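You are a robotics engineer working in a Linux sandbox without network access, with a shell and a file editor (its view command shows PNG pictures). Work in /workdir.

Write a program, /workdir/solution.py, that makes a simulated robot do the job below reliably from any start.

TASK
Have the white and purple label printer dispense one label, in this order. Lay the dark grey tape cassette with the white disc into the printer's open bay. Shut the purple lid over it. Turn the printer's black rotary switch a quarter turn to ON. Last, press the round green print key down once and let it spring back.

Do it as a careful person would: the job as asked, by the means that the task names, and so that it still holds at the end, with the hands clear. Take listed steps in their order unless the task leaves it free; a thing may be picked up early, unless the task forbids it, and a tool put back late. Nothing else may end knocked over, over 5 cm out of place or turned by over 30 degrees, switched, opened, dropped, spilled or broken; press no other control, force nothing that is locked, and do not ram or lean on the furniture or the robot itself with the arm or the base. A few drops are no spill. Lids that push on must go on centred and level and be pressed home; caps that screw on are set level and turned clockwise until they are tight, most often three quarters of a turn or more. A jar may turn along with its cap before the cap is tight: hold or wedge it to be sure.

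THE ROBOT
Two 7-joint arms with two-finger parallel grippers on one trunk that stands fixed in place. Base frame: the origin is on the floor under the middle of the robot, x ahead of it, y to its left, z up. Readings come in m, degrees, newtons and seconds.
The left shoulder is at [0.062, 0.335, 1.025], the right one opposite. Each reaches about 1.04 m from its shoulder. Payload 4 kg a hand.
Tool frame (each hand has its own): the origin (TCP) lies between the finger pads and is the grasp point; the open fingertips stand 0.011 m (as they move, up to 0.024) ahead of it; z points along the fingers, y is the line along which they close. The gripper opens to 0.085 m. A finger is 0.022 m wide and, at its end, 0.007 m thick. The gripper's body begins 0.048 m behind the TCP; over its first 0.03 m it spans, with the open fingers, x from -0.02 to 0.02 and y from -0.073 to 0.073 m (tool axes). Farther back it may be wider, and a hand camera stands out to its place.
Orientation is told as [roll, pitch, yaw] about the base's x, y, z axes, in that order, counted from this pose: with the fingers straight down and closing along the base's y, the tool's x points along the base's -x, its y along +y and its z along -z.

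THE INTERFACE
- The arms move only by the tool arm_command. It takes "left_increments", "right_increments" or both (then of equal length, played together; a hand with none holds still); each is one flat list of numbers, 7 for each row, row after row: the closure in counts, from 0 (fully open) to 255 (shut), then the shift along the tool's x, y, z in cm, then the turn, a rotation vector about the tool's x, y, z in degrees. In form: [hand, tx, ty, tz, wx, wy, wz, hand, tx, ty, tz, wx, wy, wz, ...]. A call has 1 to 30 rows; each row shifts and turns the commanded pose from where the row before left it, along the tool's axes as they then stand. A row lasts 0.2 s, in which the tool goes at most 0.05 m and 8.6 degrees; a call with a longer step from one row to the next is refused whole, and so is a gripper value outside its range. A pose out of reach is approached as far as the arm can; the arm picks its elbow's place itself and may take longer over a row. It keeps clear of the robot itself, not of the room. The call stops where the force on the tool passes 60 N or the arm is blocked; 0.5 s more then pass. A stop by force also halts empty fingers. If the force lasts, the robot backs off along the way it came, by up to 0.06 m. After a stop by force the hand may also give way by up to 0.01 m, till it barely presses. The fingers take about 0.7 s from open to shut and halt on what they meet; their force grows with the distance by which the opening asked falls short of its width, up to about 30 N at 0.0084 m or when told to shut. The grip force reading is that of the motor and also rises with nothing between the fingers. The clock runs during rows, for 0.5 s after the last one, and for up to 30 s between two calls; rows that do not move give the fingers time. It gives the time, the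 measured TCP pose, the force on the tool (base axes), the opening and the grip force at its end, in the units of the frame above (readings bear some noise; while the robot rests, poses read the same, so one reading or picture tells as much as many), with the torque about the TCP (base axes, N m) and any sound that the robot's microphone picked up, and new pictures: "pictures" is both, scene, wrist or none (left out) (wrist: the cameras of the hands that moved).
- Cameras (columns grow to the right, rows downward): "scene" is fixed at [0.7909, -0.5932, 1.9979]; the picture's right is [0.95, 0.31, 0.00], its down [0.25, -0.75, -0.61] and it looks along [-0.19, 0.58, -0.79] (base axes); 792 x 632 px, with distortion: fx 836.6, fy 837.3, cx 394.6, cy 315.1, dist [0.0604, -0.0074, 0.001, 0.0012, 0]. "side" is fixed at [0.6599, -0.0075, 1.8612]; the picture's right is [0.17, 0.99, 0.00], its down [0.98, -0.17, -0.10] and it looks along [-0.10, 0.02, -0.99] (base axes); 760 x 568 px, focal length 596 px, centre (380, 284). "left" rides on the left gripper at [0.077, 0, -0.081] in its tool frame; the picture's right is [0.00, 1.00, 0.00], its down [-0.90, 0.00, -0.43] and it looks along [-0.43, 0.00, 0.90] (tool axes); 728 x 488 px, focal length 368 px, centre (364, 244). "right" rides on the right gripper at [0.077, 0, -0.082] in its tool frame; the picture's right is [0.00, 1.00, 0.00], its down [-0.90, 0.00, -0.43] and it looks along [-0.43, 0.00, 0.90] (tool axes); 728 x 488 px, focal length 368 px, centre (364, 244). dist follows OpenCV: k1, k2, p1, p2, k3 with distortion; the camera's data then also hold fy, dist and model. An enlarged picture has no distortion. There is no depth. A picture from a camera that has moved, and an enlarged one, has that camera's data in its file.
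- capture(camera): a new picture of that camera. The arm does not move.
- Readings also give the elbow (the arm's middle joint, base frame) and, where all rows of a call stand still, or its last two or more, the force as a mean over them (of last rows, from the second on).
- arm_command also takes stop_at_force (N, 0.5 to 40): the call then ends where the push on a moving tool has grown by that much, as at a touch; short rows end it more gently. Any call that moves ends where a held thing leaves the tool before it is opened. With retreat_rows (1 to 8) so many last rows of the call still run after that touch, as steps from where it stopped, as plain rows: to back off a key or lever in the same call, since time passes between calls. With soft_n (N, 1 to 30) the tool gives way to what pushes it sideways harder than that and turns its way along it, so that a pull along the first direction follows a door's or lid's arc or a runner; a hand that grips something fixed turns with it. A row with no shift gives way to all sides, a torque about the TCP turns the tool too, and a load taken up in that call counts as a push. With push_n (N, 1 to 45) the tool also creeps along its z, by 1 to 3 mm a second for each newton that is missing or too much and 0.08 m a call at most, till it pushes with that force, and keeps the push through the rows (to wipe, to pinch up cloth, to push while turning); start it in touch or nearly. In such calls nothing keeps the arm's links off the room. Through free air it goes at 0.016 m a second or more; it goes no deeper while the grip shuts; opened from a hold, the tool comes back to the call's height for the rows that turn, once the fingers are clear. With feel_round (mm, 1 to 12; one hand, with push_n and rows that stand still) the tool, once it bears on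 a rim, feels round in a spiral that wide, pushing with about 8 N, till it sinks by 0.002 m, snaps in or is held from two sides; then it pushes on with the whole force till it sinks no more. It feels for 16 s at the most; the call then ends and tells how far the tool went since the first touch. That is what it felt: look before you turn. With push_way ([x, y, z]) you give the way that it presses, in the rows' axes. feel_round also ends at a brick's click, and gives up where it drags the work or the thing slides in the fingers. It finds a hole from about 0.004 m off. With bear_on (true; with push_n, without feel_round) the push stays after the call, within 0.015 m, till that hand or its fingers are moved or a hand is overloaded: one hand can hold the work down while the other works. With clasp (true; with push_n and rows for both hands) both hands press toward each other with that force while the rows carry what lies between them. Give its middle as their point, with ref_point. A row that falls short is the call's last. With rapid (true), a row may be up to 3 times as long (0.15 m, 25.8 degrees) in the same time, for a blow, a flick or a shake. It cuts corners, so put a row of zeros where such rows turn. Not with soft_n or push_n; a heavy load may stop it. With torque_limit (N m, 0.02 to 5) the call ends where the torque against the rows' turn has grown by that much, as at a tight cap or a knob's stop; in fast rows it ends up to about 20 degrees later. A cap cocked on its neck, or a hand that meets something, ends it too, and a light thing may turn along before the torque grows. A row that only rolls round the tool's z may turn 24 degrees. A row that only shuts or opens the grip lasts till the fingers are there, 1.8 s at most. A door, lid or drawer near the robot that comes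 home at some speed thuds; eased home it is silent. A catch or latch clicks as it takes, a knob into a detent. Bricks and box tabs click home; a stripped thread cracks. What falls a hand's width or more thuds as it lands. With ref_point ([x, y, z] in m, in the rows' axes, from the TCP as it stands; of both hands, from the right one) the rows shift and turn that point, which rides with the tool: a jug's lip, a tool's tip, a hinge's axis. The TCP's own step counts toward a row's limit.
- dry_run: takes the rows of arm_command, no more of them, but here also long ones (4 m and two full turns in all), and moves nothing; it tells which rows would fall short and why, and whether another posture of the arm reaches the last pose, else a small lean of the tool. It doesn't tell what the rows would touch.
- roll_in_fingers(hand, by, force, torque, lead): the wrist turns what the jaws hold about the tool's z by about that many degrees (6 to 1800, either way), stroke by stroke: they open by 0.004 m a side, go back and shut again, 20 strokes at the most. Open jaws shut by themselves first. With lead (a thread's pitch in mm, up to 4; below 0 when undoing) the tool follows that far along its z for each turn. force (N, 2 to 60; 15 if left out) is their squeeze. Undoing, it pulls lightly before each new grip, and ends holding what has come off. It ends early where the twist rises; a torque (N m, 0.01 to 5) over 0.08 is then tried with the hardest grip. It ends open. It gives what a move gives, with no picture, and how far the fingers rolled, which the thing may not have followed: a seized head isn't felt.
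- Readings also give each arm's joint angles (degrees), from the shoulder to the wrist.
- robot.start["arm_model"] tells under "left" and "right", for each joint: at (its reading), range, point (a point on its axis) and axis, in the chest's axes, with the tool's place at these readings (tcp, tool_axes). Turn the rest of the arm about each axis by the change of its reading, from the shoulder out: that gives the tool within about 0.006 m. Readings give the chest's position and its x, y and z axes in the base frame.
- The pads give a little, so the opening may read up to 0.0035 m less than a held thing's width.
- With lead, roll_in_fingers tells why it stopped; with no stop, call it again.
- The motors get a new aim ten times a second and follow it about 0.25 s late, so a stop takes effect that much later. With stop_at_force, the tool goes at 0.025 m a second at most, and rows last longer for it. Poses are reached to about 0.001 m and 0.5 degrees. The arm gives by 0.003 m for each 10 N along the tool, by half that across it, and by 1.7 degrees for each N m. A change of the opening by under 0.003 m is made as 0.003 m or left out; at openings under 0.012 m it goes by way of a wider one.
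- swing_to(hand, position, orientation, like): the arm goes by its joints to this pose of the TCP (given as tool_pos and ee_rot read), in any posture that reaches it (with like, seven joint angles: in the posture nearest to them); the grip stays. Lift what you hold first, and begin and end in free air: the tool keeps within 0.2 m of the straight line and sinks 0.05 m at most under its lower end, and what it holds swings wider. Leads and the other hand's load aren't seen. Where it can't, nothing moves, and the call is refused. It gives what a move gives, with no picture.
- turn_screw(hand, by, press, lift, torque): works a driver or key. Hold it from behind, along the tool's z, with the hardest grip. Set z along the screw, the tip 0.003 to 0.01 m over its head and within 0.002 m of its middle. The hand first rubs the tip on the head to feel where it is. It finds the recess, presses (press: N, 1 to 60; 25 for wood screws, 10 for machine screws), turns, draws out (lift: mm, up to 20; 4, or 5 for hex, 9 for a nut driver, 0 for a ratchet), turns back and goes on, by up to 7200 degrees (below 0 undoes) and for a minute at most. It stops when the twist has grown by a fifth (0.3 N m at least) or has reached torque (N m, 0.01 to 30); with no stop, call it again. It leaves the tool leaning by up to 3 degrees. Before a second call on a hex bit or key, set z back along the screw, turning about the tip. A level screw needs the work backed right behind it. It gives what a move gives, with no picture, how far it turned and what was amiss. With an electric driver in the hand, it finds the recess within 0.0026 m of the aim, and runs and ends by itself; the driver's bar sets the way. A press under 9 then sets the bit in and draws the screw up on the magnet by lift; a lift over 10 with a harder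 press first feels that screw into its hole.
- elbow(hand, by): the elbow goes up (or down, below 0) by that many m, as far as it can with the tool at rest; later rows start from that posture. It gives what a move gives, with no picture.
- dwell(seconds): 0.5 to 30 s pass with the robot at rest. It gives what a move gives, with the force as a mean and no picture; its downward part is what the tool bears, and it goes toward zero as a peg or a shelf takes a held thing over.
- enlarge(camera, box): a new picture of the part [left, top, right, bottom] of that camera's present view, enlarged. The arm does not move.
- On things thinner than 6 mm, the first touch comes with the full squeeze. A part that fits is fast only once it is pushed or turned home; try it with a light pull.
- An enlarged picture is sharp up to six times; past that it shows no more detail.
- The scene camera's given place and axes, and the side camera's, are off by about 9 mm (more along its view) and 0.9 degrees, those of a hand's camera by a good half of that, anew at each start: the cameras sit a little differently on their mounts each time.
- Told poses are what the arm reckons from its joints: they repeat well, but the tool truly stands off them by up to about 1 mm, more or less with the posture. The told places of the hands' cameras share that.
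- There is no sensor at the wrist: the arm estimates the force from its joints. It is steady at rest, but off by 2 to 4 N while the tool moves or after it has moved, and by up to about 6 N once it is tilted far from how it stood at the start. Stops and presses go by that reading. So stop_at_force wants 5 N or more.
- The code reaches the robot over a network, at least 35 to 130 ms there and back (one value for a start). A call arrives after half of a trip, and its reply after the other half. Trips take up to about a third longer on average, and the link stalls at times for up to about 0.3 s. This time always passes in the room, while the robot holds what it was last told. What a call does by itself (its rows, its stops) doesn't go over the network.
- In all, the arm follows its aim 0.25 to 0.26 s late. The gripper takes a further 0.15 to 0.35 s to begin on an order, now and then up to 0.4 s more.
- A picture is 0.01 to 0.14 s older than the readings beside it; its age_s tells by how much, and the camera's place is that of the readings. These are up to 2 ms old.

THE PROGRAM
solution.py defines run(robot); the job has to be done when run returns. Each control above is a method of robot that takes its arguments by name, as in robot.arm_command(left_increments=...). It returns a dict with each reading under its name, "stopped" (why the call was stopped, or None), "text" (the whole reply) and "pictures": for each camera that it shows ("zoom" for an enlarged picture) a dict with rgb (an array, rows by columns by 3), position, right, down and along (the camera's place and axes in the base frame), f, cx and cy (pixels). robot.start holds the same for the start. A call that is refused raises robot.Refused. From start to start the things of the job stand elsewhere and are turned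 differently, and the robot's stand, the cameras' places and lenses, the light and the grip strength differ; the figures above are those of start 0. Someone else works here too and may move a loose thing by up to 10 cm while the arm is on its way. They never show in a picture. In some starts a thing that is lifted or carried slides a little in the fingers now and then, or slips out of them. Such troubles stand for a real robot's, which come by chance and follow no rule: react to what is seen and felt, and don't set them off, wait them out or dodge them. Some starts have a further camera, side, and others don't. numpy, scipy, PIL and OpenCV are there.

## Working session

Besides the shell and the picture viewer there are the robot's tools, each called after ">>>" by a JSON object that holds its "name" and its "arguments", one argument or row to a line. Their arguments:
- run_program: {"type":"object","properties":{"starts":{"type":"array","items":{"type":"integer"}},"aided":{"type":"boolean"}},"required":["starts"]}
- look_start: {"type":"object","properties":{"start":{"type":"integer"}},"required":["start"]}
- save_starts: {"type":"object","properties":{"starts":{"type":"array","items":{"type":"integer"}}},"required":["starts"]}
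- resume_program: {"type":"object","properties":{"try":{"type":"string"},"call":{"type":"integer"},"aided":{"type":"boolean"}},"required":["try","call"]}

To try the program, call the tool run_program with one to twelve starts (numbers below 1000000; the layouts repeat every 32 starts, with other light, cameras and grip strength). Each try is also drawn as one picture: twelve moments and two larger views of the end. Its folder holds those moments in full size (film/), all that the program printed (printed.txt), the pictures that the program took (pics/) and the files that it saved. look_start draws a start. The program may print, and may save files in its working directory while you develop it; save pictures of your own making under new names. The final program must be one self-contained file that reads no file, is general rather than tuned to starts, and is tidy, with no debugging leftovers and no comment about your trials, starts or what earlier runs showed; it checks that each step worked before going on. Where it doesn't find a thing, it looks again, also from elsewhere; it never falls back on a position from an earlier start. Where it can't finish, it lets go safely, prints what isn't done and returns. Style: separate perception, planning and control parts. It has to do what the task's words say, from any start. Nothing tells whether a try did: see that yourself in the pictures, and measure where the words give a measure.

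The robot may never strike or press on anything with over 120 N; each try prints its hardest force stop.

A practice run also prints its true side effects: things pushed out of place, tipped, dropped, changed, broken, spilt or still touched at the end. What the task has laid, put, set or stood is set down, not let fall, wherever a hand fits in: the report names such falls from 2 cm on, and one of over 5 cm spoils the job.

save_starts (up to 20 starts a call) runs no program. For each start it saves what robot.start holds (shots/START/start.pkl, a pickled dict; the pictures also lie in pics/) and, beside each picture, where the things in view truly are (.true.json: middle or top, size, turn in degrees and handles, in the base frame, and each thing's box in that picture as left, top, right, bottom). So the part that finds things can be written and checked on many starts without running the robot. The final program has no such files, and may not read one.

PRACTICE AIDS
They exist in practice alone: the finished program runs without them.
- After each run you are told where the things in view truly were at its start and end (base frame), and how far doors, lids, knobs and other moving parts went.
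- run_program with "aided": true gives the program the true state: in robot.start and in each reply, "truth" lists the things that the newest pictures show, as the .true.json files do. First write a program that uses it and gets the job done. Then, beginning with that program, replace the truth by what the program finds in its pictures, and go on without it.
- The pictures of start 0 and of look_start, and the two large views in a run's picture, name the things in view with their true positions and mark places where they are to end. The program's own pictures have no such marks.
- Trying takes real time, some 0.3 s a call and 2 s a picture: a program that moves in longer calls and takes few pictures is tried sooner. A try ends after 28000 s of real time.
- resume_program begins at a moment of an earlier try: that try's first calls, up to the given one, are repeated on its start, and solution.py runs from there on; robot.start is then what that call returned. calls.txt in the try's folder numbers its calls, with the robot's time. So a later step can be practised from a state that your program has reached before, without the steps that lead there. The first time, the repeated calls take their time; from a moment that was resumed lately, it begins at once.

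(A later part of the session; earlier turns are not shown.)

>>> {"name": "run_program", "arguments": {
  "starts": [3,4,6,8,9,10,11,12,13,14],
  "aided": true
}}

```text
start 3: the program ran to its end; ended at 211 s after 138 calls; force stops 0; side effects: none; picture: runs/014_start3/film.png
truly, at the start (base frame, m): tape cassette middle [0.576, 0.101, 0.888], turned -174.0 degrees; label printer cassette bay top [0.83, 0.06, 0.92], turned -90.0 degrees; label printer lid middle [0.887, 0.06, 0.984], turned to 110.0 degrees (shut 0.0, open 110.0); label printer switch middle [0.83, -0.025, 0.953], turned to 0.0 degrees (shut 0.0, open 90.0); label printer print key middle [0.755, -0.03, 0.921], slid to -0.0 (shut 0.0, open 0.005); ceiling light switch middle [0.48, 0.467, 1.2], turned to 7.0 degrees (shut -7.0, open 7.0); painted finger plate middle [0.57, -0.12, 0.884], turned 0.0 degrees; spliced lead middle [0.57, -0.2, 0.885], turned 5.0 degrees; hot-air stand nozzle middle [0.702, -0.38, 1.153], slid to 0.0 (shut 0.0, open 0.1)
truly, at the end (base frame, m): tape cassette middle [0.833, 0.062, 0.928], turned 178.0 degrees; label printer cassette bay top [0.833, 0.062, 0.92], turned -91.0 degrees; label printer lid middle [0.829, 0.062, 0.943], turned to -0.0 degrees (shut 0.0, open 110.0); label printer switch middle [0.831, -0.023, 0.953], turned to 90.0 degrees (shut 0.0, open 90.0); label printer print key middle [0.755, -0.026, 0.921], slid to -0.0 (shut 0.0, open 0.005); label printer middle [0.802, 0.046, 0.91], turned -91.0 degrees; hot-air stand nozzle middle [0.702, -0.38, 1.153], slid to 0.0 (shut 0.0, open 0.1); painted finger plate middle [0.57, -0.12, 0.884], turned 0.0 degrees; spliced lead middle [0.57, -0.2, 0.885], turned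 5.0 degrees; relays drawer middle [1.026, -0.028, 1.257], slid to -0.0 (shut 0.0, open 0.1); twelve volt bulb middle [0.6, -0.55, 0.906], turned -90.0 degrees; fuses two a drawer middle [1.026, -0.028, 1.313], slid to -0.0 (shut 0.0, open 0.1); electric bench wire drawer middle [0.688, -0.04, 0.738], slid to 0.0 (shut 0.0, open 0.351); switches drawer middle [1.026, -0.124, 1.257], slid to 0.0 (shut 0.0, open 0.1); six volt bulb middle [0.6, -0.6, 0.903], turned -90.0 degrees; one k drawer middle [1.026, -0.028, 1.369], slid to 0.0 (shut 0.0, open 0.1)
truly, parts that move: label printer lid turns from 0 (shut) to 110 (open) degrees: 110 at the start, -0 to 110 on the way, -0 at the end; label printer switch turns from 0 (shut) to 90 (open) degrees: 0 at the start, 0 to 90 on the way, 90 at the end; label printer print key slides from 0 (shut) to 5 (open) mm: -0 at the start, -0 to 5 on the way, -0 at the end; ceiling light switch turns from -7 (shut) to 7 (open) degrees: 7 at the start, 7 to 7 on the way, 7 at the end; hot-air stand nozzle slides from 0 (shut) to 100 (open) mm: 0 at the start, 0 to 0 on the way, 0 at the end; hot-air stand dial turns from 0 (shut) to 120 (open) degrees: 0 at the start, 0 to 0 on the way, 0 at the end; relays drawer slides from 0 (shut) to 100 (open) mm: -0 at the start, -0 to -0 on the way, -0 at the end; fuses two a drawer slides from 0 (shut) to 100 (open) mm: -0 at the start, -0 to -0 on the way, -0 at the end
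The label is out.

start 4: the program ran to its end; ended at 230 s after 147 calls; force stops 0; side effects: none; picture: runs/014_start4/film.png
truly, at the start (base frame, m): tape cassette middle [0.649, 0.02, 0.888], turned 155.0 degrees; label printer cassette bay top [0.83, 0.06, 0.92], turned -90.0 degrees; label printer lid middle [0.887, 0.06, 0.984], turned to 110.0 degrees (shut 0.0, open 110.0); label printer switch middle [0.83, -0.025, 0.953], turned to 0.0 degrees (shut 0.0, open 90.0); label printer print key middle [0.755, -0.03, 0.921], slid to -0.0 (shut 0.0, open 0.005); ceiling light switch middle [0.48, 0.467, 1.2], turned to 7.0 degrees (shut -7.0, open 7.0); painted finger plate middle [0.57, -0.12, 0.884], turned 0.0 degrees; spliced lead middle [0.57, -0.2, 0.885], turned 5.0 degrees; hot-air stand nozzle middle [0.702, -0.38, 1.153], slid to 0.0 (shut 0.0, open 0.1)
truly, at the end (base frame, m): tape cassette middle [0.831, 0.061, 0.928], turned 178.0 degrees; label printer cassette bay top [0.831, 0.061, 0.92], turned -91.0 degrees; label printer lid middle [0.827, 0.061, 0.943], turned to -0.0 degrees (shut 0.0, open 110.0); label printer switch middle [0.83, -0.024, 0.953], turned to 90.0 degrees (shut 0.0, open 90.0); label printer print key middle [0.754, -0.028, 0.921], slid to -0.0 (shut 0.0, open 0.005); label printer middle [0.801, 0.044, 0.91], turned -91.0 degrees; hot-air stand nozzle middle [0.702, -0.38, 1.153], slid to 0.0 (shut 0.0, open 0.1); painted finger plate middle [0.57, -0.12, 0.884], turned 0.0 degrees; spliced lead middle [0.57, -0.2, 0.885], turned 5.0 degrees; twelve volt bulb middle [0.6, -0.55, 0.906], turned -90.0 degrees; electric bench wire drawer middle [0.688, -0.04, 0.738], slid to 0.0 (shut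 0.0, open 0.351); switches drawer middle [1.026, -0.124, 1.257], slid to 0.0 (shut 0.0, open 0.1); six volt bulb middle [0.6, -0.6, 0.903], turned -90.0 degrees; label printer cord middle [1.017, -0.051, 0.907]; ceiling light switch middle [0.48, 0.467, 1.2], turned to 7.0 degrees (shut -7.0, open 7.0)
truly, parts that move: label printer lid turns from 0 (shut) to 110 (open) degrees: 110 at the start, -0 to 110 on the way, -0 at the end; label printer switch turns from 0 (shut) to 90 (open) degrees: 0 at the start, 0 to 90 on the way, 90 at the end; label printer print key slides from 0 (shut) to 5 (open) mm: -0 at the start, -0 to 5 on the way, -0 at the end; ceiling light switch turns from -7 (shut) to 7 (open) degrees: 7 at the start, 7 to 7 on the way, 7 at the end; hot-air stand nozzle slides from 0 (shut) to 100 (open) mm: 0 at the start, 0 to 0 on the way, 0 at the end; switches drawer slides from 0 (shut) to 100 (open) mm: 0 at the start, 0 to 0 on the way, 0 at the end; electric bench wire drawer slides from 0 (shut) to 351 (open) mm: 0 at the start, 0 to 0 on the way, 0 at the end; electric bench tape drawer slides from 0 (shut) to 351 (open) mm: 0 at the start, 0 to 0 on the way, 0 at the end
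Setback: the cassette isn't where it was.
The label is out.

start 6: the program ran to its end; ended at 232 s after 146 calls; force stops 0; side effects: none; picture: runs/014_start6/film.png
truly, at the start (base frame, m): tape cassette middle [0.51, 0.056, 0.888], turned 24.0 degrees; label printer cassette bay top [0.83, 0.06, 0.92], turned -90.0 degrees; label printer lid middle [0.887, 0.06, 0.984], turned to 110.0 degrees (shut 0.0, open 110.0); label printer switch middle [0.83, -0.025, 0.953], turned to 0.0 degrees (shut 0.0, open 90.0); label printer print key middle [0.755, -0.03, 0.921], slid to -0.0 (shut 0.0, open 0.005); ceiling light switch middle [0.48, 0.467, 1.2], turned to 7.0 degrees (shut -7.0, open 7.0); painted finger plate middle [0.57, -0.12, 0.884], turned 0.0 degrees; spliced lead middle [0.57, -0.2, 0.885], turned 5.0 degrees; hot-air stand nozzle middle [0.702, -0.38, 1.153], slid to 0.0 (shut 0.0, open 0.1)
truly, at the end (base frame, m): tape cassette middle [0.833, 0.06, 0.928], turned -3.0 degrees; label printer cassette bay top [0.833, 0.06, 0.92], turned -93.0 degrees; label printer lid middle [0.829, 0.06, 0.943], turned to -0.0 degrees (shut 0.0, open 110.0); label printer switch middle [0.829, -0.025, 0.953], turned to 90.0 degrees (shut 0.0, open 90.0); label printer print key middle [0.754, -0.027, 0.921], slid to -0.0 (shut 0.0, open 0.005); hot-air stand nozzle middle [0.702, -0.38, 1.153], slid to 0.0 (shut 0.0, open 0.1); label printer middle [0.803, 0.043, 0.91], turned -93.0 degrees; painted finger plate middle [0.57, -0.12, 0.884], turned 0.0 degrees; spliced lead middle [0.57, -0.2, 0.885], turned 5.0 degrees; crimps drawer middle [1.026, 0.068, 1.257], slid to 0.0 (shut 0.0, open 0.1); sleeves drawer middle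 [1.026, 0.164, 1.257], slid to -0.0 (shut 0.0, open 0.1); twelve volt bulb middle [0.6, -0.55, 0.906], turned -90.0 degrees; leds drawer middle [1.026, 0.068, 1.313], slid to -0.0 (shut 0.0, open 0.1); diodes drawer middle [1.026, 0.164, 1.313], slid to 0.0 (shut 0.0, open 0.1); electric bench wire drawer middle [0.688, -0.04, 0.738], slid to 0.0 (shut 0.0, open 0.351); four hundred seventy r drawer middle [1.026, 0.068, 1.369], slid to 0.0 (shut 0.0, open 0.1)
truly, parts that move: label printer lid turns from 0 (shut) to 110 (open) degrees: 110 at the start, -0 to 110 on the way, -0 at the end; label printer switch turns from 0 (shut) to 90 (open) degrees: 0 at the start, 0 to 90 on the way, 90 at the end; label printer print key slides from 0 (shut) to 5 (open) mm: -0 at the start, -0 to 5 on the way, -0 at the end; ceiling light switch turns from -7 (shut) to 7 (open) degrees: 7 at the start, 7 to 7 on the way, 7 at the end; hot-air stand nozzle slides from 0 (shut) to 100 (open) mm: 0 at the start, 0 to 0 on the way, 0 at the end; hot-air stand dial turns from 0 (shut) to 120 (open) degrees: 0 at the start, 0 to 0 on the way, 0 at the end; crimps drawer slides from 0 (shut) to 100 (open) mm: 0 at the start, 0 to 0 on the way, 0 at the end; sleeves drawer slides from 0 (shut) to 100 (open) mm: -0 at the start, -0 to -0 on the way, -0 at the end
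Setback: the hand was stopped on its way (stopped in row 6 (left hand): the held thing left the tool; the commanded pose is now the measured one).
The label is out.

start 8: the program ran to its end; ended at 200 s after 136 calls; force stops 0; side effects: none; picture: runs/014_start8/film.png
truly, at the start (base frame, m): tape cassette middle [0.643, 0.113, 0.888], turned -100.0 degrees; label printer cassette bay top [0.83, 0.06, 0.92], turned -90.0 degrees; label printer lid middle [0.887, 0.06, 0.984], turned to 110.0 degrees (shut 0.0, open 110.0); label printer switch middle [0.83, -0.025, 0.953], turned to 0.0 degrees (shut 0.0, open 90.0); label printer print key middle [0.755, -0.03, 0.921], slid to -0.0 (shut 0.0, open 0.005); ceiling light switch middle [0.48, 0.467, 1.2], turned to 7.0 degrees (shut -7.0, open 7.0); painted finger plate middle [0.57, -0.12, 0.884], turned 0.0 degrees; spliced lead middle [0.57, -0.2, 0.885], turned 5.0 degrees; hot-air stand nozzle middle [0.702, -0.38, 1.153], slid to 0.0 (shut 0.0, open 0.1)
truly, at the end (base frame, m): tape cassette middle [0.834, 0.06, 0.928], turned -93.0 degrees; label printer cassette bay top [0.834, 0.06, 0.92], turned -92.0 degrees; label printer lid middle [0.83, 0.06, 0.943], turned to -0.0 degrees (shut 0.0, open 110.0); label printer switch middle [0.831, -0.025, 0.953], turned to 90.0 degrees (shut 0.0, open 90.0); label printer print key middle [0.756, -0.027, 0.921], slid to -0.0 (shut 0.0, open 0.005); label printer middle [0.804, 0.044, 0.91], turned -92.0 degrees; hot-air stand nozzle middle [0.702, -0.38, 1.153], slid to 0.0 (shut 0.0, open 0.1); painted finger plate middle [0.57, -0.12, 0.884], turned 0.0 degrees; spliced lead middle [0.57, -0.2, 0.885], turned 5.0 degrees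; crimps drawer middle [1.026, 0.068, 1.257], slid to 0.0 (shut 0.0, open 0.1); relays drawer middle [1.026, -0.028, 1.257], slid to -0.0 (shut 0.0, open 0.1); sleeves drawer middle [1.026, 0.164, 1.257], slid to -0.0 (shut 0.0, open 0.1); leds drawer middle [1.026, 0.068, 1.313], slid to -0.0 (shut 0.0, open 0.1); twelve volt bulb middle [0.6, -0.55, 0.906], turned -90.0 degrees; fuses two a drawer middle [1.026, -0.028, 1.313], slid to -0.0 (shut 0.0, open 0.1); switches drawer middle [1.026, -0.124, 1.257], slid to 0.0 (shut 0.0, open 0.1)
truly, parts that move: label printer lid turns from 0 (shut) to 110 (open) degrees: 110 at the start, -0 to 110 on the way, -0 at the end; label printer switch turns from 0 (shut) to 90 (open) degrees: 0 at the start, 0 to 90 on the way, 90 at the end; label printer print key slides from 0 (shut) to 5 (open) mm: -0 at the start, -0 to 4.6 on the way, -0 at the end; ceiling light switch turns from -7 (shut) to 7 (open) degrees: 7 at the start, 7 to 7 on the way, 7 at the end; hot-air stand nozzle slides from 0 (shut) to 100 (open) mm: 0 at the start, 0 to 0 on the way, 0 at the end; crimps drawer slides from 0 (shut) to 100 (open) mm: 0 at the start, 0 to 0 on the way, 0 at the end; relays drawer slides from 0 (shut) to 100 (open) mm: -0 at the start, -0 to -0 on the way, -0 at the end; sleeves drawer slides from 0 (shut) to 100 (open) mm: -0 at the start, -0 to -0 on the way, -0 at the end
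The label is out.

start 9: the program ran to its end; ended at 198 s after 141 calls; force stops 0; side effects: none; picture: runs/014_start9/film.png
truly, at the start (base frame, m): tape cassette middle [0.512, 0.091, 0.888], turned -119.0 degrees; label printer cassette bay top [0.83, 0.01, 0.92], turned -90.0 degrees; label printer lid middle [0.887, 0.01, 0.984], turned to 110.0 degrees (shut 0.0, open 110.0); label printer switch middle [0.83, -0.075, 0.953], turned to 0.0 degrees (shut 0.0, open 90.0); label printer print key middle [0.755, -0.08, 0.921], slid to -0.0 (shut 0.0, open 0.005); ceiling light switch middle [0.48, 0.417, 1.2], turned to 7.0 degrees (shut -7.0, open 7.0); painted finger plate middle [0.57, -0.17, 0.884], turned 0.0 degrees; spliced lead middle [0.57, -0.25, 0.885], turned 5.0 degrees
truly, at the end (base frame, m): tape cassette middle [0.832, 0.01, 0.928], turned -92.0 degrees; label printer cassette bay top [0.832, 0.01, 0.92], turned -92.0 degrees; label printer lid middle [0.828, 0.01, 0.943], turned to -0.0 degrees (shut 0.0, open 110.0); label printer switch middle [0.83, -0.075, 0.953], turned to 90.0 degrees (shut 0.0, open 90.0); label printer print key middle [0.755, -0.078, 0.921], slid to -0.0 (shut 0.0, open 0.005); label printer middle [0.802, -0.007, 0.91], turned -92.0 degrees; hot-air stand nozzle middle [0.702, -0.43, 1.153], slid to 0.0 (shut 0.0, open 0.1); painted finger plate middle [0.57, -0.17, 0.884], turned 0.0 degrees; spliced lead middle [0.57, -0.25, 0.885], turned 5.0 degrees; sleeves drawer middle [1.026, 0.114, 1.257], slid to -0.0 (shut 0.0, open 0.1); diodes drawer middle [1.026, 0.114, 1.313], slid to 0.0 (shut 0.0, open 0.1); electric bench wire drawer middle [0.688, -0.09, 0.738], slid to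 0.0 (shut 0.0, open 0.351); twelve volt bulb middle [0.6, -0.6, 0.906], turned -90.0 degrees; label printer cord middle [1.018, -0.102, 0.907]; ceiling light switch middle [0.48, 0.417, 1.2], turned to 7.0 degrees (shut -7.0, open 7.0)
truly, parts that move: label printer lid turns from 0 (shut) to 110 (open) degrees: 110 at the start, -0 to 110 on the way, -0 at the end; label printer switch turns from 0 (shut) to 90 (open) degrees: 0 at the start, 0 to 90 on the way, 90 at the end; label printer print key slides from 0 (shut) to 5 (open) mm: -0 at the start, -0 to 5 on the way, -0 at the end; ceiling light switch turns from -7 (shut) to 7 (open) degrees: 7 at the start, 7 to 7 on the way, 7 at the end; hot-air stand nozzle slides from 0 (shut) to 100 (open) mm: 0 at the start, 0 to 0 on the way, 0 at the end; sleeves drawer slides from 0 (shut) to 100 (open) mm: -0 at the start, -0 to -0 on the way, -0 at the end; diodes drawer slides from 0 (shut) to 100 (open) mm: 0 at the start, 0 to 0 on the way, 0 at the end; electric bench wire drawer slides from 0 (shut) to 351 (open) mm: 0 at the start, 0 to 0 on the way, 0 at the end
The label is out.

start 10: the program ran to its end; ended at 200 s after 136 calls; force stops 0; side effects: none; picture: runs/014_start10/film.png
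truly, at the start (base frame, m): tape cassette middle [0.543, 0.102, 0.888], turned 13.0 degrees; label printer cassette bay top [0.83, 0.06, 0.92], turned -90.0 degrees; label printer lid middle [0.887, 0.06, 0.984], turned to 110.0 degrees (shut 0.0, open 110.0); label printer switch middle [0.83, -0.025, 0.953], turned to 0.0 degrees (shut 0.0, open 90.0); label printer print key middle [0.755, -0.03, 0.921], slid to -0.0 (shut 0.0, open 0.005); ceiling light switch middle [0.48, 0.467, 1.2], turned to 7.0 degrees (shut -7.0, open 7.0); painted finger plate middle [0.57, -0.12, 0.884], turned 0.0 degrees; spliced lead middle [0.57, -0.2, 0.885], turned 5.0 degrees; hot-air stand nozzle middle [0.702, -0.38, 1.153], slid to 0.0 (shut 0.0, open 0.1)
truly, at the end (base frame, m): tape cassette middle [0.833, 0.063, 0.928], turned -2.0 degrees; label printer cassette bay top [0.833, 0.063, 0.92], turned -92.0 degrees; label printer lid middle [0.829, 0.063, 0.943], turned to -0.0 degrees (shut 0.0, open 110.0); label printer switch middle [0.83, -0.022, 0.953], turned to 90.0 degrees (shut 0.0, open 90.0); label printer print key middle [0.755, -0.024, 0.921], slid to -0.0 (shut 0.0, open 0.005); hot-air stand nozzle middle [0.702, -0.38, 1.153], slid to 0.0 (shut 0.0, open 0.1); label printer middle [0.803, 0.046, 0.91], turned -92.0 degrees; painted finger plate middle [0.57, -0.12, 0.884], turned 0.0 degrees; spliced lead middle [0.57, -0.2, 0.885], turned 5.0 degrees; crimps drawer middle [1.026, 0.068, 1.257], slid to 0.0 (shut 0.0, open 0.1); relays drawer middle [1.026, -0.028, 1.257], slid to -0.0 (shut 0.0, open 0.1); twelve volt bulb middle [0.6, -0.55, 0.906], turned -90.0 degrees; leds drawer middle [1.026, 0.068, 1.313], slid to -0.0 (shut 0.0, open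 0.1); fuses two a drawer middle [1.026, -0.028, 1.313], slid to -0.0 (shut 0.0, open 0.1); electric bench wire drawer middle [0.688, -0.04, 0.738], slid to 0.0 (shut 0.0, open 0.351); switches drawer middle [1.026, -0.124, 1.257], slid to 0.0 (shut 0.0, open 0.1)
truly, parts that move: label printer lid turns from 0 (shut) to 110 (open) degrees: 110 at the start, -0 to 110 on the way, -0 at the end; label printer switch turns from 0 (shut) to 90 (open) degrees: 0 at the start, 0 to 90 on the way, 90 at the end; label printer print key slides from 0 (shut) to 5 (open) mm: -0 at the start, -0 to 5 on the way, -0 at the end; ceiling light switch turns from -7 (shut) to 7 (open) degrees: 7 at the start, 7 to 7 on the way, 7 at the end; hot-air stand nozzle slides from 0 (shut) to 100 (open) mm: 0 at the start, 0 to 0 on the way, 0 at the end; hot-air stand dial turns from 0 (shut) to 120 (open) degrees: 0 at the start, 0 to 0 on the way, 0 at the end; crimps drawer slides from 0 (shut) to 100 (open) mm: 0 at the start, 0 to 0 on the way, 0 at the end; relays drawer slides from 0 (shut) to 100 (open) mm: -0 at the start, -0 to -0 on the way, -0 at the end
The label is out.

start 11: the program ran to its end; ended at 221 s after 143 calls; force stops 0; side effects: none; picture: runs/014_start11/film.png
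truly, at the start (base frame, m): tape cassette middle [0.623, -0.044, 0.888], turned -23.0 degrees; label printer cassette bay top [0.88, 0.06, 0.92], turned -90.0 degrees; label printer lid middle [0.937, 0.06, 0.984], turned to 110.0 degrees (shut 0.0, open 110.0); label printer switch middle [0.88, -0.025, 0.953], turned to 0.0 degrees (shut 0.0, open 90.0); label printer print key middle [0.805, -0.03, 0.921], slid to -0.0 (shut 0.0, open 0.005); ceiling light switch middle [0.53, 0.467, 1.2], turned to 7.0 degrees (shut -7.0, open 7.0); painted finger plate middle [0.62, -0.12, 0.884], turned 0.0 degrees; spliced lead middle [0.62, -0.2, 0.885], turned 5.0 degrees
truly, at the end (base frame, m): tape cassette middle [0.881, 0.061, 0.928], turned -1.0 degrees; label printer cassette bay top [0.882, 0.061, 0.92], turned -91.0 degrees; label printer lid middle [0.878, 0.061, 0.943], turned to -0.0 degrees (shut 0.0, open 110.0); label printer switch middle [0.88, -0.024, 0.953], turned to 90.0 degrees (shut 0.0, open 90.0); label printer print key middle [0.805, -0.028, 0.921], slid to -0.0 (shut 0.0, open 0.005); label printer middle [0.851, 0.044, 0.91], turned -91.0 degrees; painted finger plate middle [0.62, -0.12, 0.884], turned 0.0 degrees; hot-air stand nozzle middle [0.752, -0.38, 1.153], slid to 0.0 (shut 0.0, open 0.1); crimps drawer middle [1.076, 0.068, 1.257], slid to 0.0 (shut 0.0, open 0.1); spliced lead middle [0.62, -0.2, 0.885], turned 5.0 degrees; relays drawer middle [1.076, -0.028, 1.257], slid to -0.0 (shut 0.0, open 0.1); electric bench wire drawer middle [0.738, -0.04, 0.738], slid to 0.0 (shut 0.0, open 0.351); switches drawer middle [1.076, -0.124, 1.257], slid to 0.0 (shut 0.0, open 0.1); twelve volt bulb middle [0.65, -0.55, 0.906], turned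 -90.0 degrees; label printer cord middle [1.068, -0.052, 0.907]; ceiling light switch middle [0.53, 0.467, 1.2], turned to 7.0 degrees (shut -7.0, open 7.0)
truly, parts that move: label printer lid turns from 0 (shut) to 110 (open) degrees: 110 at the start, -0 to 110 on the way, -0 at the end; label printer switch turns from 0 (shut) to 90 (open) degrees: 0 at the start, 0 to 90 on the way, 90 at the end; label printer print key slides from 0 (shut) to 5 (open) mm: -0 at the start, -0 to 5 on the way, -0 at the end; ceiling light switch turns from -7 (shut) to 7 (open) degrees: 7 at the start, 7 to 7 on the way, 7 at the end; hot-air stand nozzle slides from 0 (shut) to 100 (open) mm: 0 at the start, 0 to 0 on the way, 0 at the end; crimps drawer slides from 0 (shut) to 100 (open) mm: 0 at the start, 0 to 0 on the way, 0 at the end; relays drawer slides from 0 (shut) to 100 (open) mm: -0 at the start, -0 to -0 on the way, -0 at the end; switches drawer slides from 0 (shut) to 100 (open) mm: 0 at the start, 0 to 0 on the way, 0 at the end
Setback: the cassette isn't where it was.
The label is out.

start 12: the program ran to its end; ended at 204 s after 137 calls; force stops 0; side effects: none; picture: runs/014_start12/film.png
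truly, at the start (base frame, m): tape cassette middle [0.667, 0.134, 0.888], turned 92.0 degrees; label printer cassette bay top [0.83, 0.06, 0.92], turned -90.0 degrees; label printer lid middle [0.887, 0.06, 0.984], turned to 110.0 degrees (shut 0.0, open 110.0); label printer switch middle [0.83, -0.025, 0.953], turned to 0.0 degrees (shut 0.0, open 90.0); label printer print key middle [0.755, -0.03, 0.921], slid to -0.0 (shut 0.0, open 0.005); ceiling light switch middle [0.48, 0.467, 1.2], turned to 7.0 degrees (shut -7.0, open 7.0); painted finger plate middle [0.57, -0.12, 0.884], turned 0.0 degrees; spliced lead middle [0.57, -0.2, 0.885], turned 5.0 degrees; hot-air stand nozzle middle [0.702, -0.38, 1.153], slid to 0.0 (shut 0.0, open 0.1)
truly, at the end (base frame, m): tape cassette middle [0.835, 0.059, 0.928], turned 87.0 degrees; label printer cassette bay top [0.835, 0.059, 0.92], turned -93.0 degrees; label printer lid middle [0.831, 0.059, 0.943], turned to -0.0 degrees (shut 0.0, open 110.0); label printer switch middle [0.83, -0.026, 0.953], turned to 90.0 degrees (shut 0.0, open 90.0); label printer print key middle [0.755, -0.027, 0.921], slid to -0.0 (shut 0.0, open 0.005); label printer middle [0.804, 0.043, 0.91], turned -93.0 degrees; hot-air stand nozzle middle [0.702, -0.38, 1.153], slid to 0.0 (shut 0.0, open 0.1); painted finger plate middle [0.57, -0.12, 0.884], turned 0.0 degrees; spliced lead middle [0.57, -0.2, 0.885], turned 5.0 degrees; twelve volt bulb middle [0.6, -0.55, 0.906], turned -90.0 degrees; switches drawer middle [1.026, -0.124, 1.257], slid to 0.0 (shut 0.0, open 0.1); electric bench wire drawer middle [0.688, -0.04, 0.738], slid to 0.0 (shut 0.0, open 0.351); label printer cord middle [1.02, -0.053, 0.907]; six volt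 bulb middle [0.6, -0.6, 0.903], turned -90.0 degrees; ceiling light switch middle [0.48, 0.467, 1.2], turned to 7.0 degrees (shut -7.0, open 7.0)
truly, parts that move: label printer lid turns from 0 (shut) to 110 (open) degrees: 110 at the start, -0 to 110 on the way, -0 at the end; label printer switch turns from 0 (shut) to 90 (open) degrees: 0 at the start, 0 to 90 on the way, 90 at the end; label printer print key slides from 0 (shut) to 5 (open) mm: -0 at the start, -0 to 5 on the way, -0 at the end; ceiling light switch turns from -7 (shut) to 7 (open) degrees: 7 at the start, 7 to 7 on the way, 7 at the end; hot-air stand nozzle slides from 0 (shut) to 100 (open) mm: 0 at the start, 0 to 0 on the way, 0 at the end; switches drawer slides from 0 (shut) to 100 (open) mm: 0 at the start, 0 to 0 on the way, 0 at the end; electric bench wire drawer slides from 0 (shut) to 351 (open) mm: 0 at the start, 0 to 0 on the way, 0 at the end; electric bench tape drawer slides from 0 (shut) to 351 (open) mm: 0 at the start, 0 to 0 on the way, 0 at the end
The label is out.

start 13: the program ran to its end; ended at 206 s after 145 calls; force stops 0; side effects: none; picture: runs/014_start13/film.png
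truly, at the start (base frame, m): tape cassette middle [0.615, 0.088, 0.888], turned 163.0 degrees; label printer cassette bay top [0.83, 0.06, 0.92], turned -90.0 degrees; label printer lid middle [0.887, 0.06, 0.984], turned to 110.0 degrees (shut 0.0, open 110.0); label printer switch middle [0.83, -0.025, 0.953], turned to 0.0 degrees (shut 0.0, open 90.0); label printer print key middle [0.755, -0.03, 0.921], slid to -0.0 (shut 0.0, open 0.005); ceiling light switch middle [0.48, 0.467, 1.2], turned to 7.0 degrees (shut -7.0, open 7.0); painted finger plate middle [0.57, -0.12, 0.884], turned 0.0 degrees; spliced lead middle [0.57, -0.2, 0.885], turned 5.0 degrees; hot-air stand nozzle middle [0.702, -0.38, 1.153], slid to 0.0 (shut 0.0, open 0.1)
truly, at the end (base frame, m): tape cassette middle [0.834, 0.059, 0.928], turned 178.0 degrees; label printer cassette bay top [0.834, 0.059, 0.92], turned -92.0 degrees; label printer lid middle [0.83, 0.06, 0.943], turned to -0.0 degrees (shut 0.0, open 110.0); label printer switch middle [0.831, -0.026, 0.953], turned to 90.0 degrees (shut 0.0, open 90.0); label printer print key middle [0.756, -0.027, 0.921], slid to -0.0 (shut 0.0, open 0.005); hot-air stand nozzle middle [0.702, -0.38, 1.153], slid to 0.0 (shut 0.0, open 0.1); label printer middle [0.804, 0.043, 0.91], turned -92.0 degrees; painted finger plate middle [0.57, -0.12, 0.884], turned 0.0 degrees; spliced lead middle [0.57, -0.2, 0.885], turned 5.0 degrees; twelve volt bulb middle [0.6, -0.55, 0.906], turned -90.0 degrees; switches drawer middle [1.026, -0.124, 1.257], slid to 0.0 (shut 0.0, open 0.1); electric bench wire drawer middle [0.688, -0.04, 0.738], slid to 0.0 (shut 0.0, open 0.351); six volt bulb middle [0.6, -0.6, 0.903], turned -90.0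 degrees; fuses five a drawer middle [1.026, -0.124, 1.313], slid to 0.0 (shut 0.0, open 0.1); label printer cord middle [1.019, -0.053, 0.907]; hot-air stand dial middle [0.777, -0.416, 0.928], turned to 0.0 degrees (shut 0.0, open 120.0)
truly, parts that move: label printer lid turns from 0 (shut) to 110 (open) degrees: 110 at the start, -0 to 110 on the way, -0 at the end; label printer switch turns from 0 (shut) to 90 (open) degrees: 0 at the start, 0 to 90 on the way, 90 at the end; label printer print key slides from 0 (shut) to 5 (open) mm: -0 at the start, -0 to 5 on the way, -0 at the end; ceiling light switch turns from -7 (shut) to 7 (open) degrees: 7 at the start, 7 to 7 on the way, 7 at the end; hot-air stand nozzle slides from 0 (shut) to 100 (open) mm: 0 at the start, 0 to 0 on the way, 0 at the end; hot-air stand dial turns from 0 (shut) to 120 (open) degrees: 0 at the start, 0 to 0 on the way, 0 at the end; switches drawer slides from 0 (shut) to 100 (open) mm: 0 at the start, 0 to 0 on the way, 0 at the end; fuses five a drawer slides from 0 (shut) to 100 (open) mm: 0 at the start, 0 to 0 on the way, 0 at the end
Setback: the cassette isn't where it was.
The label is out.

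start 14: the program ran to its end; ended at 202 s after 128 calls; force stops 0; side effects: none; picture: runs/014_start14/film.png
truly, at the start (base frame, m): tape cassette middle [0.545, 0.104, 0.888], turned 102.0 degrees; label printer cassette bay top [0.83, 0.11, 0.92], turned -90.0 degrees; label printer lid middle [0.887, 0.11, 0.984], turned to 110.0 degrees (shut 0.0, open 110.0); label printer switch middle [0.83, 0.025, 0.953], turned to 0.0 degrees (shut 0.0, open 90.0); label printer print key middle [0.755, 0.02, 0.921], slid to -0.0 (shut 0.0, open 0.005); ceiling light switch middle [0.48, 0.517, 1.2], turned to 7.0 degrees (shut -7.0, open 7.0); spliced lead middle [0.57, -0.15, 0.885], turned 5.0 degrees; painted finger plate middle [0.57, -0.07, 0.884], turned 0.0 degrees; hot-air stand nozzle middle [0.702, -0.33, 1.153], slid to 0.0 (shut 0.0, open 0.1)
truly, at the end (base frame, m): label printer cassette bay top [0.833, 0.111, 0.92], turned -92.0 degrees; label printer lid middle [0.829, 0.111, 0.943], turned to -0.0 degrees (shut 0.0, open 110.0); label printer switch middle [0.831, 0.026, 0.953], turned to 90.0 degrees (shut 0.0, open 90.0); label printer print key middle [0.756, 0.023, 0.921], slid to -0.0 (shut 0.0, open 0.005); label printer middle [0.803, 0.094, 0.91], turned -92.0 degrees; hot-air stand nozzle middle [0.702, -0.33, 1.153], slid to 0.0 (shut 0.0, open 0.1); painted finger plate middle [0.57, -0.07, 0.884], turned 0.0 degrees; twelve volt bulb middle [0.6, -0.5, 0.906], turned -90.0 degrees; spliced lead middle [0.57, -0.15, 0.885], turned 5.0 degrees; six volt bulb middle [0.6, -0.55, 0.903], turned -90.0 degrees; electric bench wire drawer middle [0.688, 0.01, 0.738], slid to 0.0 (shut 0.0, open 0.351);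 switches drawer middle [1.026, -0.074, 1.257], slid to 0.0 (shut 0.0, open 0.1); fuses five a drawer middle [1.026, -0.074, 1.313], slid to 0.0 (shut 0.0, open 0.1); label printer cord middle [1.019, -0.002, 0.907]; hot-air stand dial middle [0.777, -0.366, 0.928], turned to 0.0 degrees (shut 0.0, open 120.0)
truly, parts that move: label printer lid turns from 0 (shut) to 110 (open) degrees: 110 at the start, -0 to 110 on the way, -0 at the end; label printer switch turns from 0 (shut) to 90 (open) degrees: 0 at the start, 0 to 90 on the way, 90 at the end; label printer print key slides from 0 (shut) to 5 (open) mm: -0 at the start, -0 to 5 on the way, -0 at the end; ceiling light switch turns from -7 (shut) to 7 (open) degrees: 7 at the start, 7 to 7 on the way, 7 at the end; hot-air stand nozzle slides from 0 (shut) to 100 (open) mm: 0 at the start, 0 to 0 on the way, 0 at the end; hot-air stand dial turns from 0 (shut) to 120 (open) degrees: 0 at the start, 0 to 0 on the way, 0 at the end; switches drawer slides from 0 (shut) to 100 (open) mm: 0 at the start, 0 to 0 on the way, 0 at the end; fuses five a drawer slides from 0 (shut) to 100 (open) mm: 0 at the start, 0 to 0 on the way, 0 at the end
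The label is out.
```

```bash
cd /workdir && python3 dev/sum.py 014 | cut -c1-260; c(){ sed -e 's/ el \[[^]]*\]//' -e 's/ q \[[^]]*\]//' -e 's/; bay.*//' -e 's/load_cassette.//' | cut -c1-130; }; for s in 4 11 13; do echo "== $s"; grep -n "release" runs/014_start$s/trace.txt | head -1 | cut -d: -f1 | { read n; sed -n "$((n-12)),$((n))p" runs/014_start$s/trace.txt | c | grep -v "go/travel"; grep -v "go/travel" runs/014_start$s/trace.txt | grep "T cassette" | sed -e 's/; bay.*//' | uniq | head -4; }; done; echo == 6;  grep -n "held thing" runs/014_start6/trace.txt | cut -d: -f1 | { read n; sed -n "$((n-5)),$((n+16))p" runs/014_start6/trace.txt | c; }
```

```text
014_start3 wallgap 0.22 q5 -8..24 q6 12..100 q7 -68..25 share 0.84 n 64 none 0 {'load': 6, 'loadP': 13, 'shutP': 19, 'prinP': 6} ['90:shut:click', '115:turn:click', '128:prin:click']  cpu 1.620
014_start4 wallgap 0.28 q5 -39..2 q6 13..100 q7 -53..40 share 0.88 n 69 none 0 {'loadP': 14, 'shutP': 18} ['96:shut:click', '123:turn:click', '137:prin:click']  cpu 2.035
014_start6 wallgap 0.20 q5 0..37 q6 14..100 q7 -96..23 share 0.81 n 57 none 0 {'loadP': 13, 'shutP': 11} ['31:load:stopped in row 6 (left hand): the held thing left the tool; the comman', '99:shut:click', '124:turn:click', '137:prin:click']  cpu 1.908
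014_start8 wallgap 0.25 q5 -23..12 q6 12..100 q7 -57..36 share 0.82 n 59 none 0 {'loadP': 14, 'shutP': 16} ['87:shut:click', '113:turn:click', '126:prin:click']  cpu 1.622
014_start9 wallgap 0.27 q5 -71..-2 q6 -8..100 q7 -48..73 share 0.83 n 61 none 0 {'loadP': 13, 'shutP': 22} ['91:shut:click', '117:turn:click', '131:prin:click']  cpu 1.756
014_start10 wallgap 0.25 q5 -38..-1 q6 11..100 q7 -59..35 share 0.82 n 60 none 0 {'load': 6, 'loadP': 15, 'shutP': 18, 'turn': 6, 'prinP': 6} ['89:shut:click', '113:turn:click', '127:prin:click']  cpu 1.664
014_start11 wallgap 0.23 q5 -36..3 q6 -2..100 q7 -47..44 share 0.91 n 50 none 0 {'loadP': 15, 'shutP': 11, 'turn': 6} ['94:shut:click', '120:turn:click', '134:prin:click']  cpu 1.831
014_start12 wallgap 0.23 q5 -8..22 q6 11..100 q7 -65..30 share 0.85 n 63 none 0 {'loadP': 15, 'shutP': 19} ['88:shut:click', '113:turn:click', '127:prin:click']  cpu 1.805
014_start13 wallgap 0.22 q5 0..30 q6 9..100 q7 -77..27 share 0.82 n 62 none 0 {'loadP': 14, 'shutP': 21} ['97:shut:click', '122:turn:click', '136:prin:click']  cpu 1.747
014_start14 wallgap 0.25 q5 -17..20 q6 8..100 q7 -59..30 share 0.87 n 65 none 0 {'load': 6, 'loadP': 14, 'shutP': 13, 'prinP': 6} ['82:shut:click', '106:turn:click', '119:prin:click']  cpu 1.636
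== 4
20 t38.1 seek_cassette/look_at/go r12 [0.592, 0.0511, 1.0326] az-18.5 t25.1 F [-0.6, 1.3, -1.2] w 0.0853 
21 t38.9 seek_cassette/look_at/view r1 [0.5925, 0.0508, 1.0325] az-18.6 t25.1 F [-0.3, 1.2, -0.9] w 0.0853 
      T cassette [0.649, 0.02, 0.888] 0 155.0
      > cassette [0.6489, 0.0216, 0.8879] yaw 156.1 slope 2.4
23 t42.9 pick/confirm/view r1 [0.6376, 0.0278, 0.9665] az-23.5 t34.2 F [1.5, 2.8, 0.5] w 0.0853 
      T cassette [0.649, 0.02, 0.888] 0 155.0
      > cassette [0.649, 0.0207, 0.8881] yaw 155.9 slope 1.0
24 t46.0 pick/travel r12 [0.6472, 0.0214, 0.9106] az-23.5 t34.2 F [-0.4, 1.3, -1.0] w 0.0853 
25 t46.8 pick/confirm/view r1 [0.6472, 0.0214, 0.9106] az-23.5 t34.2 F [-0.7, 1.3, -1.1] w 0.0853 
      T cassette [0.666, 0.07, 0.888] 0 156.0
      > cassette None
26 t48.3 let_go/release r4 [0.6381, 0.0266, 0.9674] az-24.0 t34.2 F [0.1, 2.8, 0.7] w 0.0853 
      T cassette [0.649, 0.02, 0.888] 0 155.0
      T cassette [0.666, 0.07, 0.888] 0 156.0
      T cassette [0.666, 0.07, 0.905] 0 156.0
      T cassette [0.664, 0.059, 0.959] 1 180.0
== 11
      > track_printer [0.8787, 0.0605, 0.9394] yaw 0.1 slope 0.0 share 0.98 n 213
18 capture {'camera': 'side'}
      T cassette [0.623, -0.044, 0.888] 0 -23.0
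      > cassette [0.6265, -0.0401, 0.8733] yaw -23.3 slope 4.0
19 t38.2 seek_cassette/look_at/go r12 [0.5633, -0.0138, 1.0319] az-23.1 t25.1 F [-0.6, -0.1, -1.1] w 0.0853 
20 t39.0 seek_cassette/look_at/view r1 [0.564, -0.0138, 1.0317] az-23.1 t25.1 F [-0.8, 0.0, -0.3] w 0.0853 
      T cassette [0.623, -0.044, 0.888] 0 -23.0
      > cassette [0.6221, -0.0435, 0.8875] yaw -22.8 slope 1.1
22 t43.0 pick/confirm/view r1 [0.6072, -0.0367, 0.964] az-23.2 t40.0 F [0.6, -0.8, 0.0] w 0.0853 
      T cassette [0.586, 0.007, 0.888] 0 -23.0
      > cassette [0.5855, 0.0077, 0.8867] yaw -22.9 slope 1.3
23 t44.5 let_go/release r4 [0.5951, -0.0321, 1.0198] az-23.2 t40.0 F [-0.3, -0.1, 0.2] w 0.0853 
      T cassette [0.623, -0.044, 0.888] 0 -23.0
      T cassette [0.586, 0.007, 0.888] 0 -23.0
      T cassette [0.586, 0.006, 0.906] 0 -23.0
      T cassette [0.713, 0.059, 0.96] 1 0.0
== 13
      > track_printer [0.8314, 0.0604, 0.9396] yaw -0.2 slope 0.0 share 0.99 n 215
18 capture {'camera': 'side'}
      T cassette [0.615, 0.088, 0.888] 0 163.0
      > cassette [0.6209, 0.0889, 0.895] yaw 163.0 slope 0.8
19 t35.9 seek_cassette/look_at/go r12 [0.5558, 0.108, 1.04] az-15.9 t25.4 F [1.2, -0.2, 1.3] w 0.0851 
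20 t36.6 seek_cassette/look_at/view r1 [0.5563, 0.1081, 1.0401] az-15.9 t25.3 F [1.2, -0.3, 1.0] w 0.0851 
      T cassette [0.615, 0.088, 0.888] 0 163.0
      > cassette [0.6164, 0.0883, 0.8868] yaw 162.9 slope 0.1
22 t40.4 pick/confirm/view r1 [0.6045, 0.0925, 0.9653] az-16.5 t34.1 F [0.5, -0.2, 0.1] w 0.0851 
      T cassette [0.541, 0.049, 0.888] 0 164.0
      > cassette None
23 t41.7 let_go/release r4 [0.5937, 0.0953, 1.0211] az-16.7 t34.1 F [0.2, 0.7, 0.6] w 0.0851 
      T cassette [0.615, 0.088, 0.888] 0 163.0
      T cassette [0.541, 0.049, 0.888] 0 164.0
      T cassette [0.541, 0.05, 0.906] 0 164.0
      T cassette [0.664, 0.06, 0.96] 1 -180.0
== 6
28 t52.3 pick/lift r2 [0.5094, 0.056, 0.927] az23.3 t34.2 F [-0.1, 1.2, -1.4] w 0.0619 
29 t53.1 pick/check_hold/view r1 [0.5093, 0.0561, 0.9267] az23.3 t34.2 F [-0.1, 1.2, -1.3] w 0.0619 
      T cassette [0.51, 0.057, 0.905] 0 24.0
      > cassette [0.5105, 0.0572, 0.9046] yaw 23.7 slope 2.6
30 t56.1 lay_into_bay/carry/go r12 [0.6651, 0.0598, 0.9287] az-0.8 t32.8 F [-0.6, 0.4, 0.0] w 0.0619 
31 t57.9 lay_into_bay/carry/go r12 [0.664, 0.0603, 0.9532] az-0.8 t33.0 F [-1.5, 0.8, 0.5] w 0.0297 stopped in row 6 (left hand): 
32 t59.3 let_go/release/open_to r1 [0.6639, 0.0604, 0.9531] az-0.6 t33.1 F [-0.2, 1.2, -0.1] w 0.0395 
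33 t60.7 let_go/release r4 [0.6527, 0.06, 1.0098] az-0.8 t33.0 F [-0.6, 1.0, -0.7] w 0.0395 
34 t62.3 inspect_printer/look_at/open_to r1 [0.653, 0.0599, 1.01] az-0.8 t33.1 F [-0.7, 1.0, 0.0] w 0.0848 
35 t65.3 inspect_printer/look_at/go r12 [0.7274, 0.0462, 1.0542] az-15.5 t35.2 F [-1.1, 0.3, 0.0] w 0.0848 
36 t66.2 inspect_printer/look_at/view r1 [0.7272, 0.0462, 1.0547] az-15.5 t35.2 F [-1.1, 0.3, 0.9] w 0.0848 
      T cassette [0.665, 0.06, 0.888] 0 -3.0
      > track_printer [0.8304, 0.0594, 0.9399] yaw -0.4 slope 0.0 share 0.98 n 213
37 t69.3 seek_cassette/look_at/go r12 [0.6, 0.0802, 1.0765] az-16.7 t25.2 F [-0.7, 0.5, 1.2] w 0.0848 
38 t70.1 seek_cassette/look_at/view r1 [0.5997, 0.0807, 1.0761] az-16.7 t25.1 F [-0.9, 0.5, 0.5] w 0.0848 
      T cassette [0.665, 0.06, 0.888] 0 -3.0
      > cassette [0.6654, 0.0596, 0.8878] yaw -3.1 slope 1.5
39 t73.2 pick/go/travel r12 [0.6534, 0.0598, 0.966] az-3.4 t34.0 F [-1.7, 1.0, 0.5] w 0.0848 
40 t74.0 pick/confirm/view r1 [0.6533, 0.0602, 0.9665] az-3.4 t34.1 F [-1.5, 0.9, 0.6] w 0.0848 
      T cassette [0.665, 0.06, 0.888] 0 -3.0
      > cassette [0.666, 0.0606, 0.8873] yaw -3.0 slope 1.6
41 t77.0 pick/travel r12 [0.6656, 0.0612, 0.9086] az-2.9 t34.0 F [-0.7, 0.9, 0.9] w 0.0848 
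```

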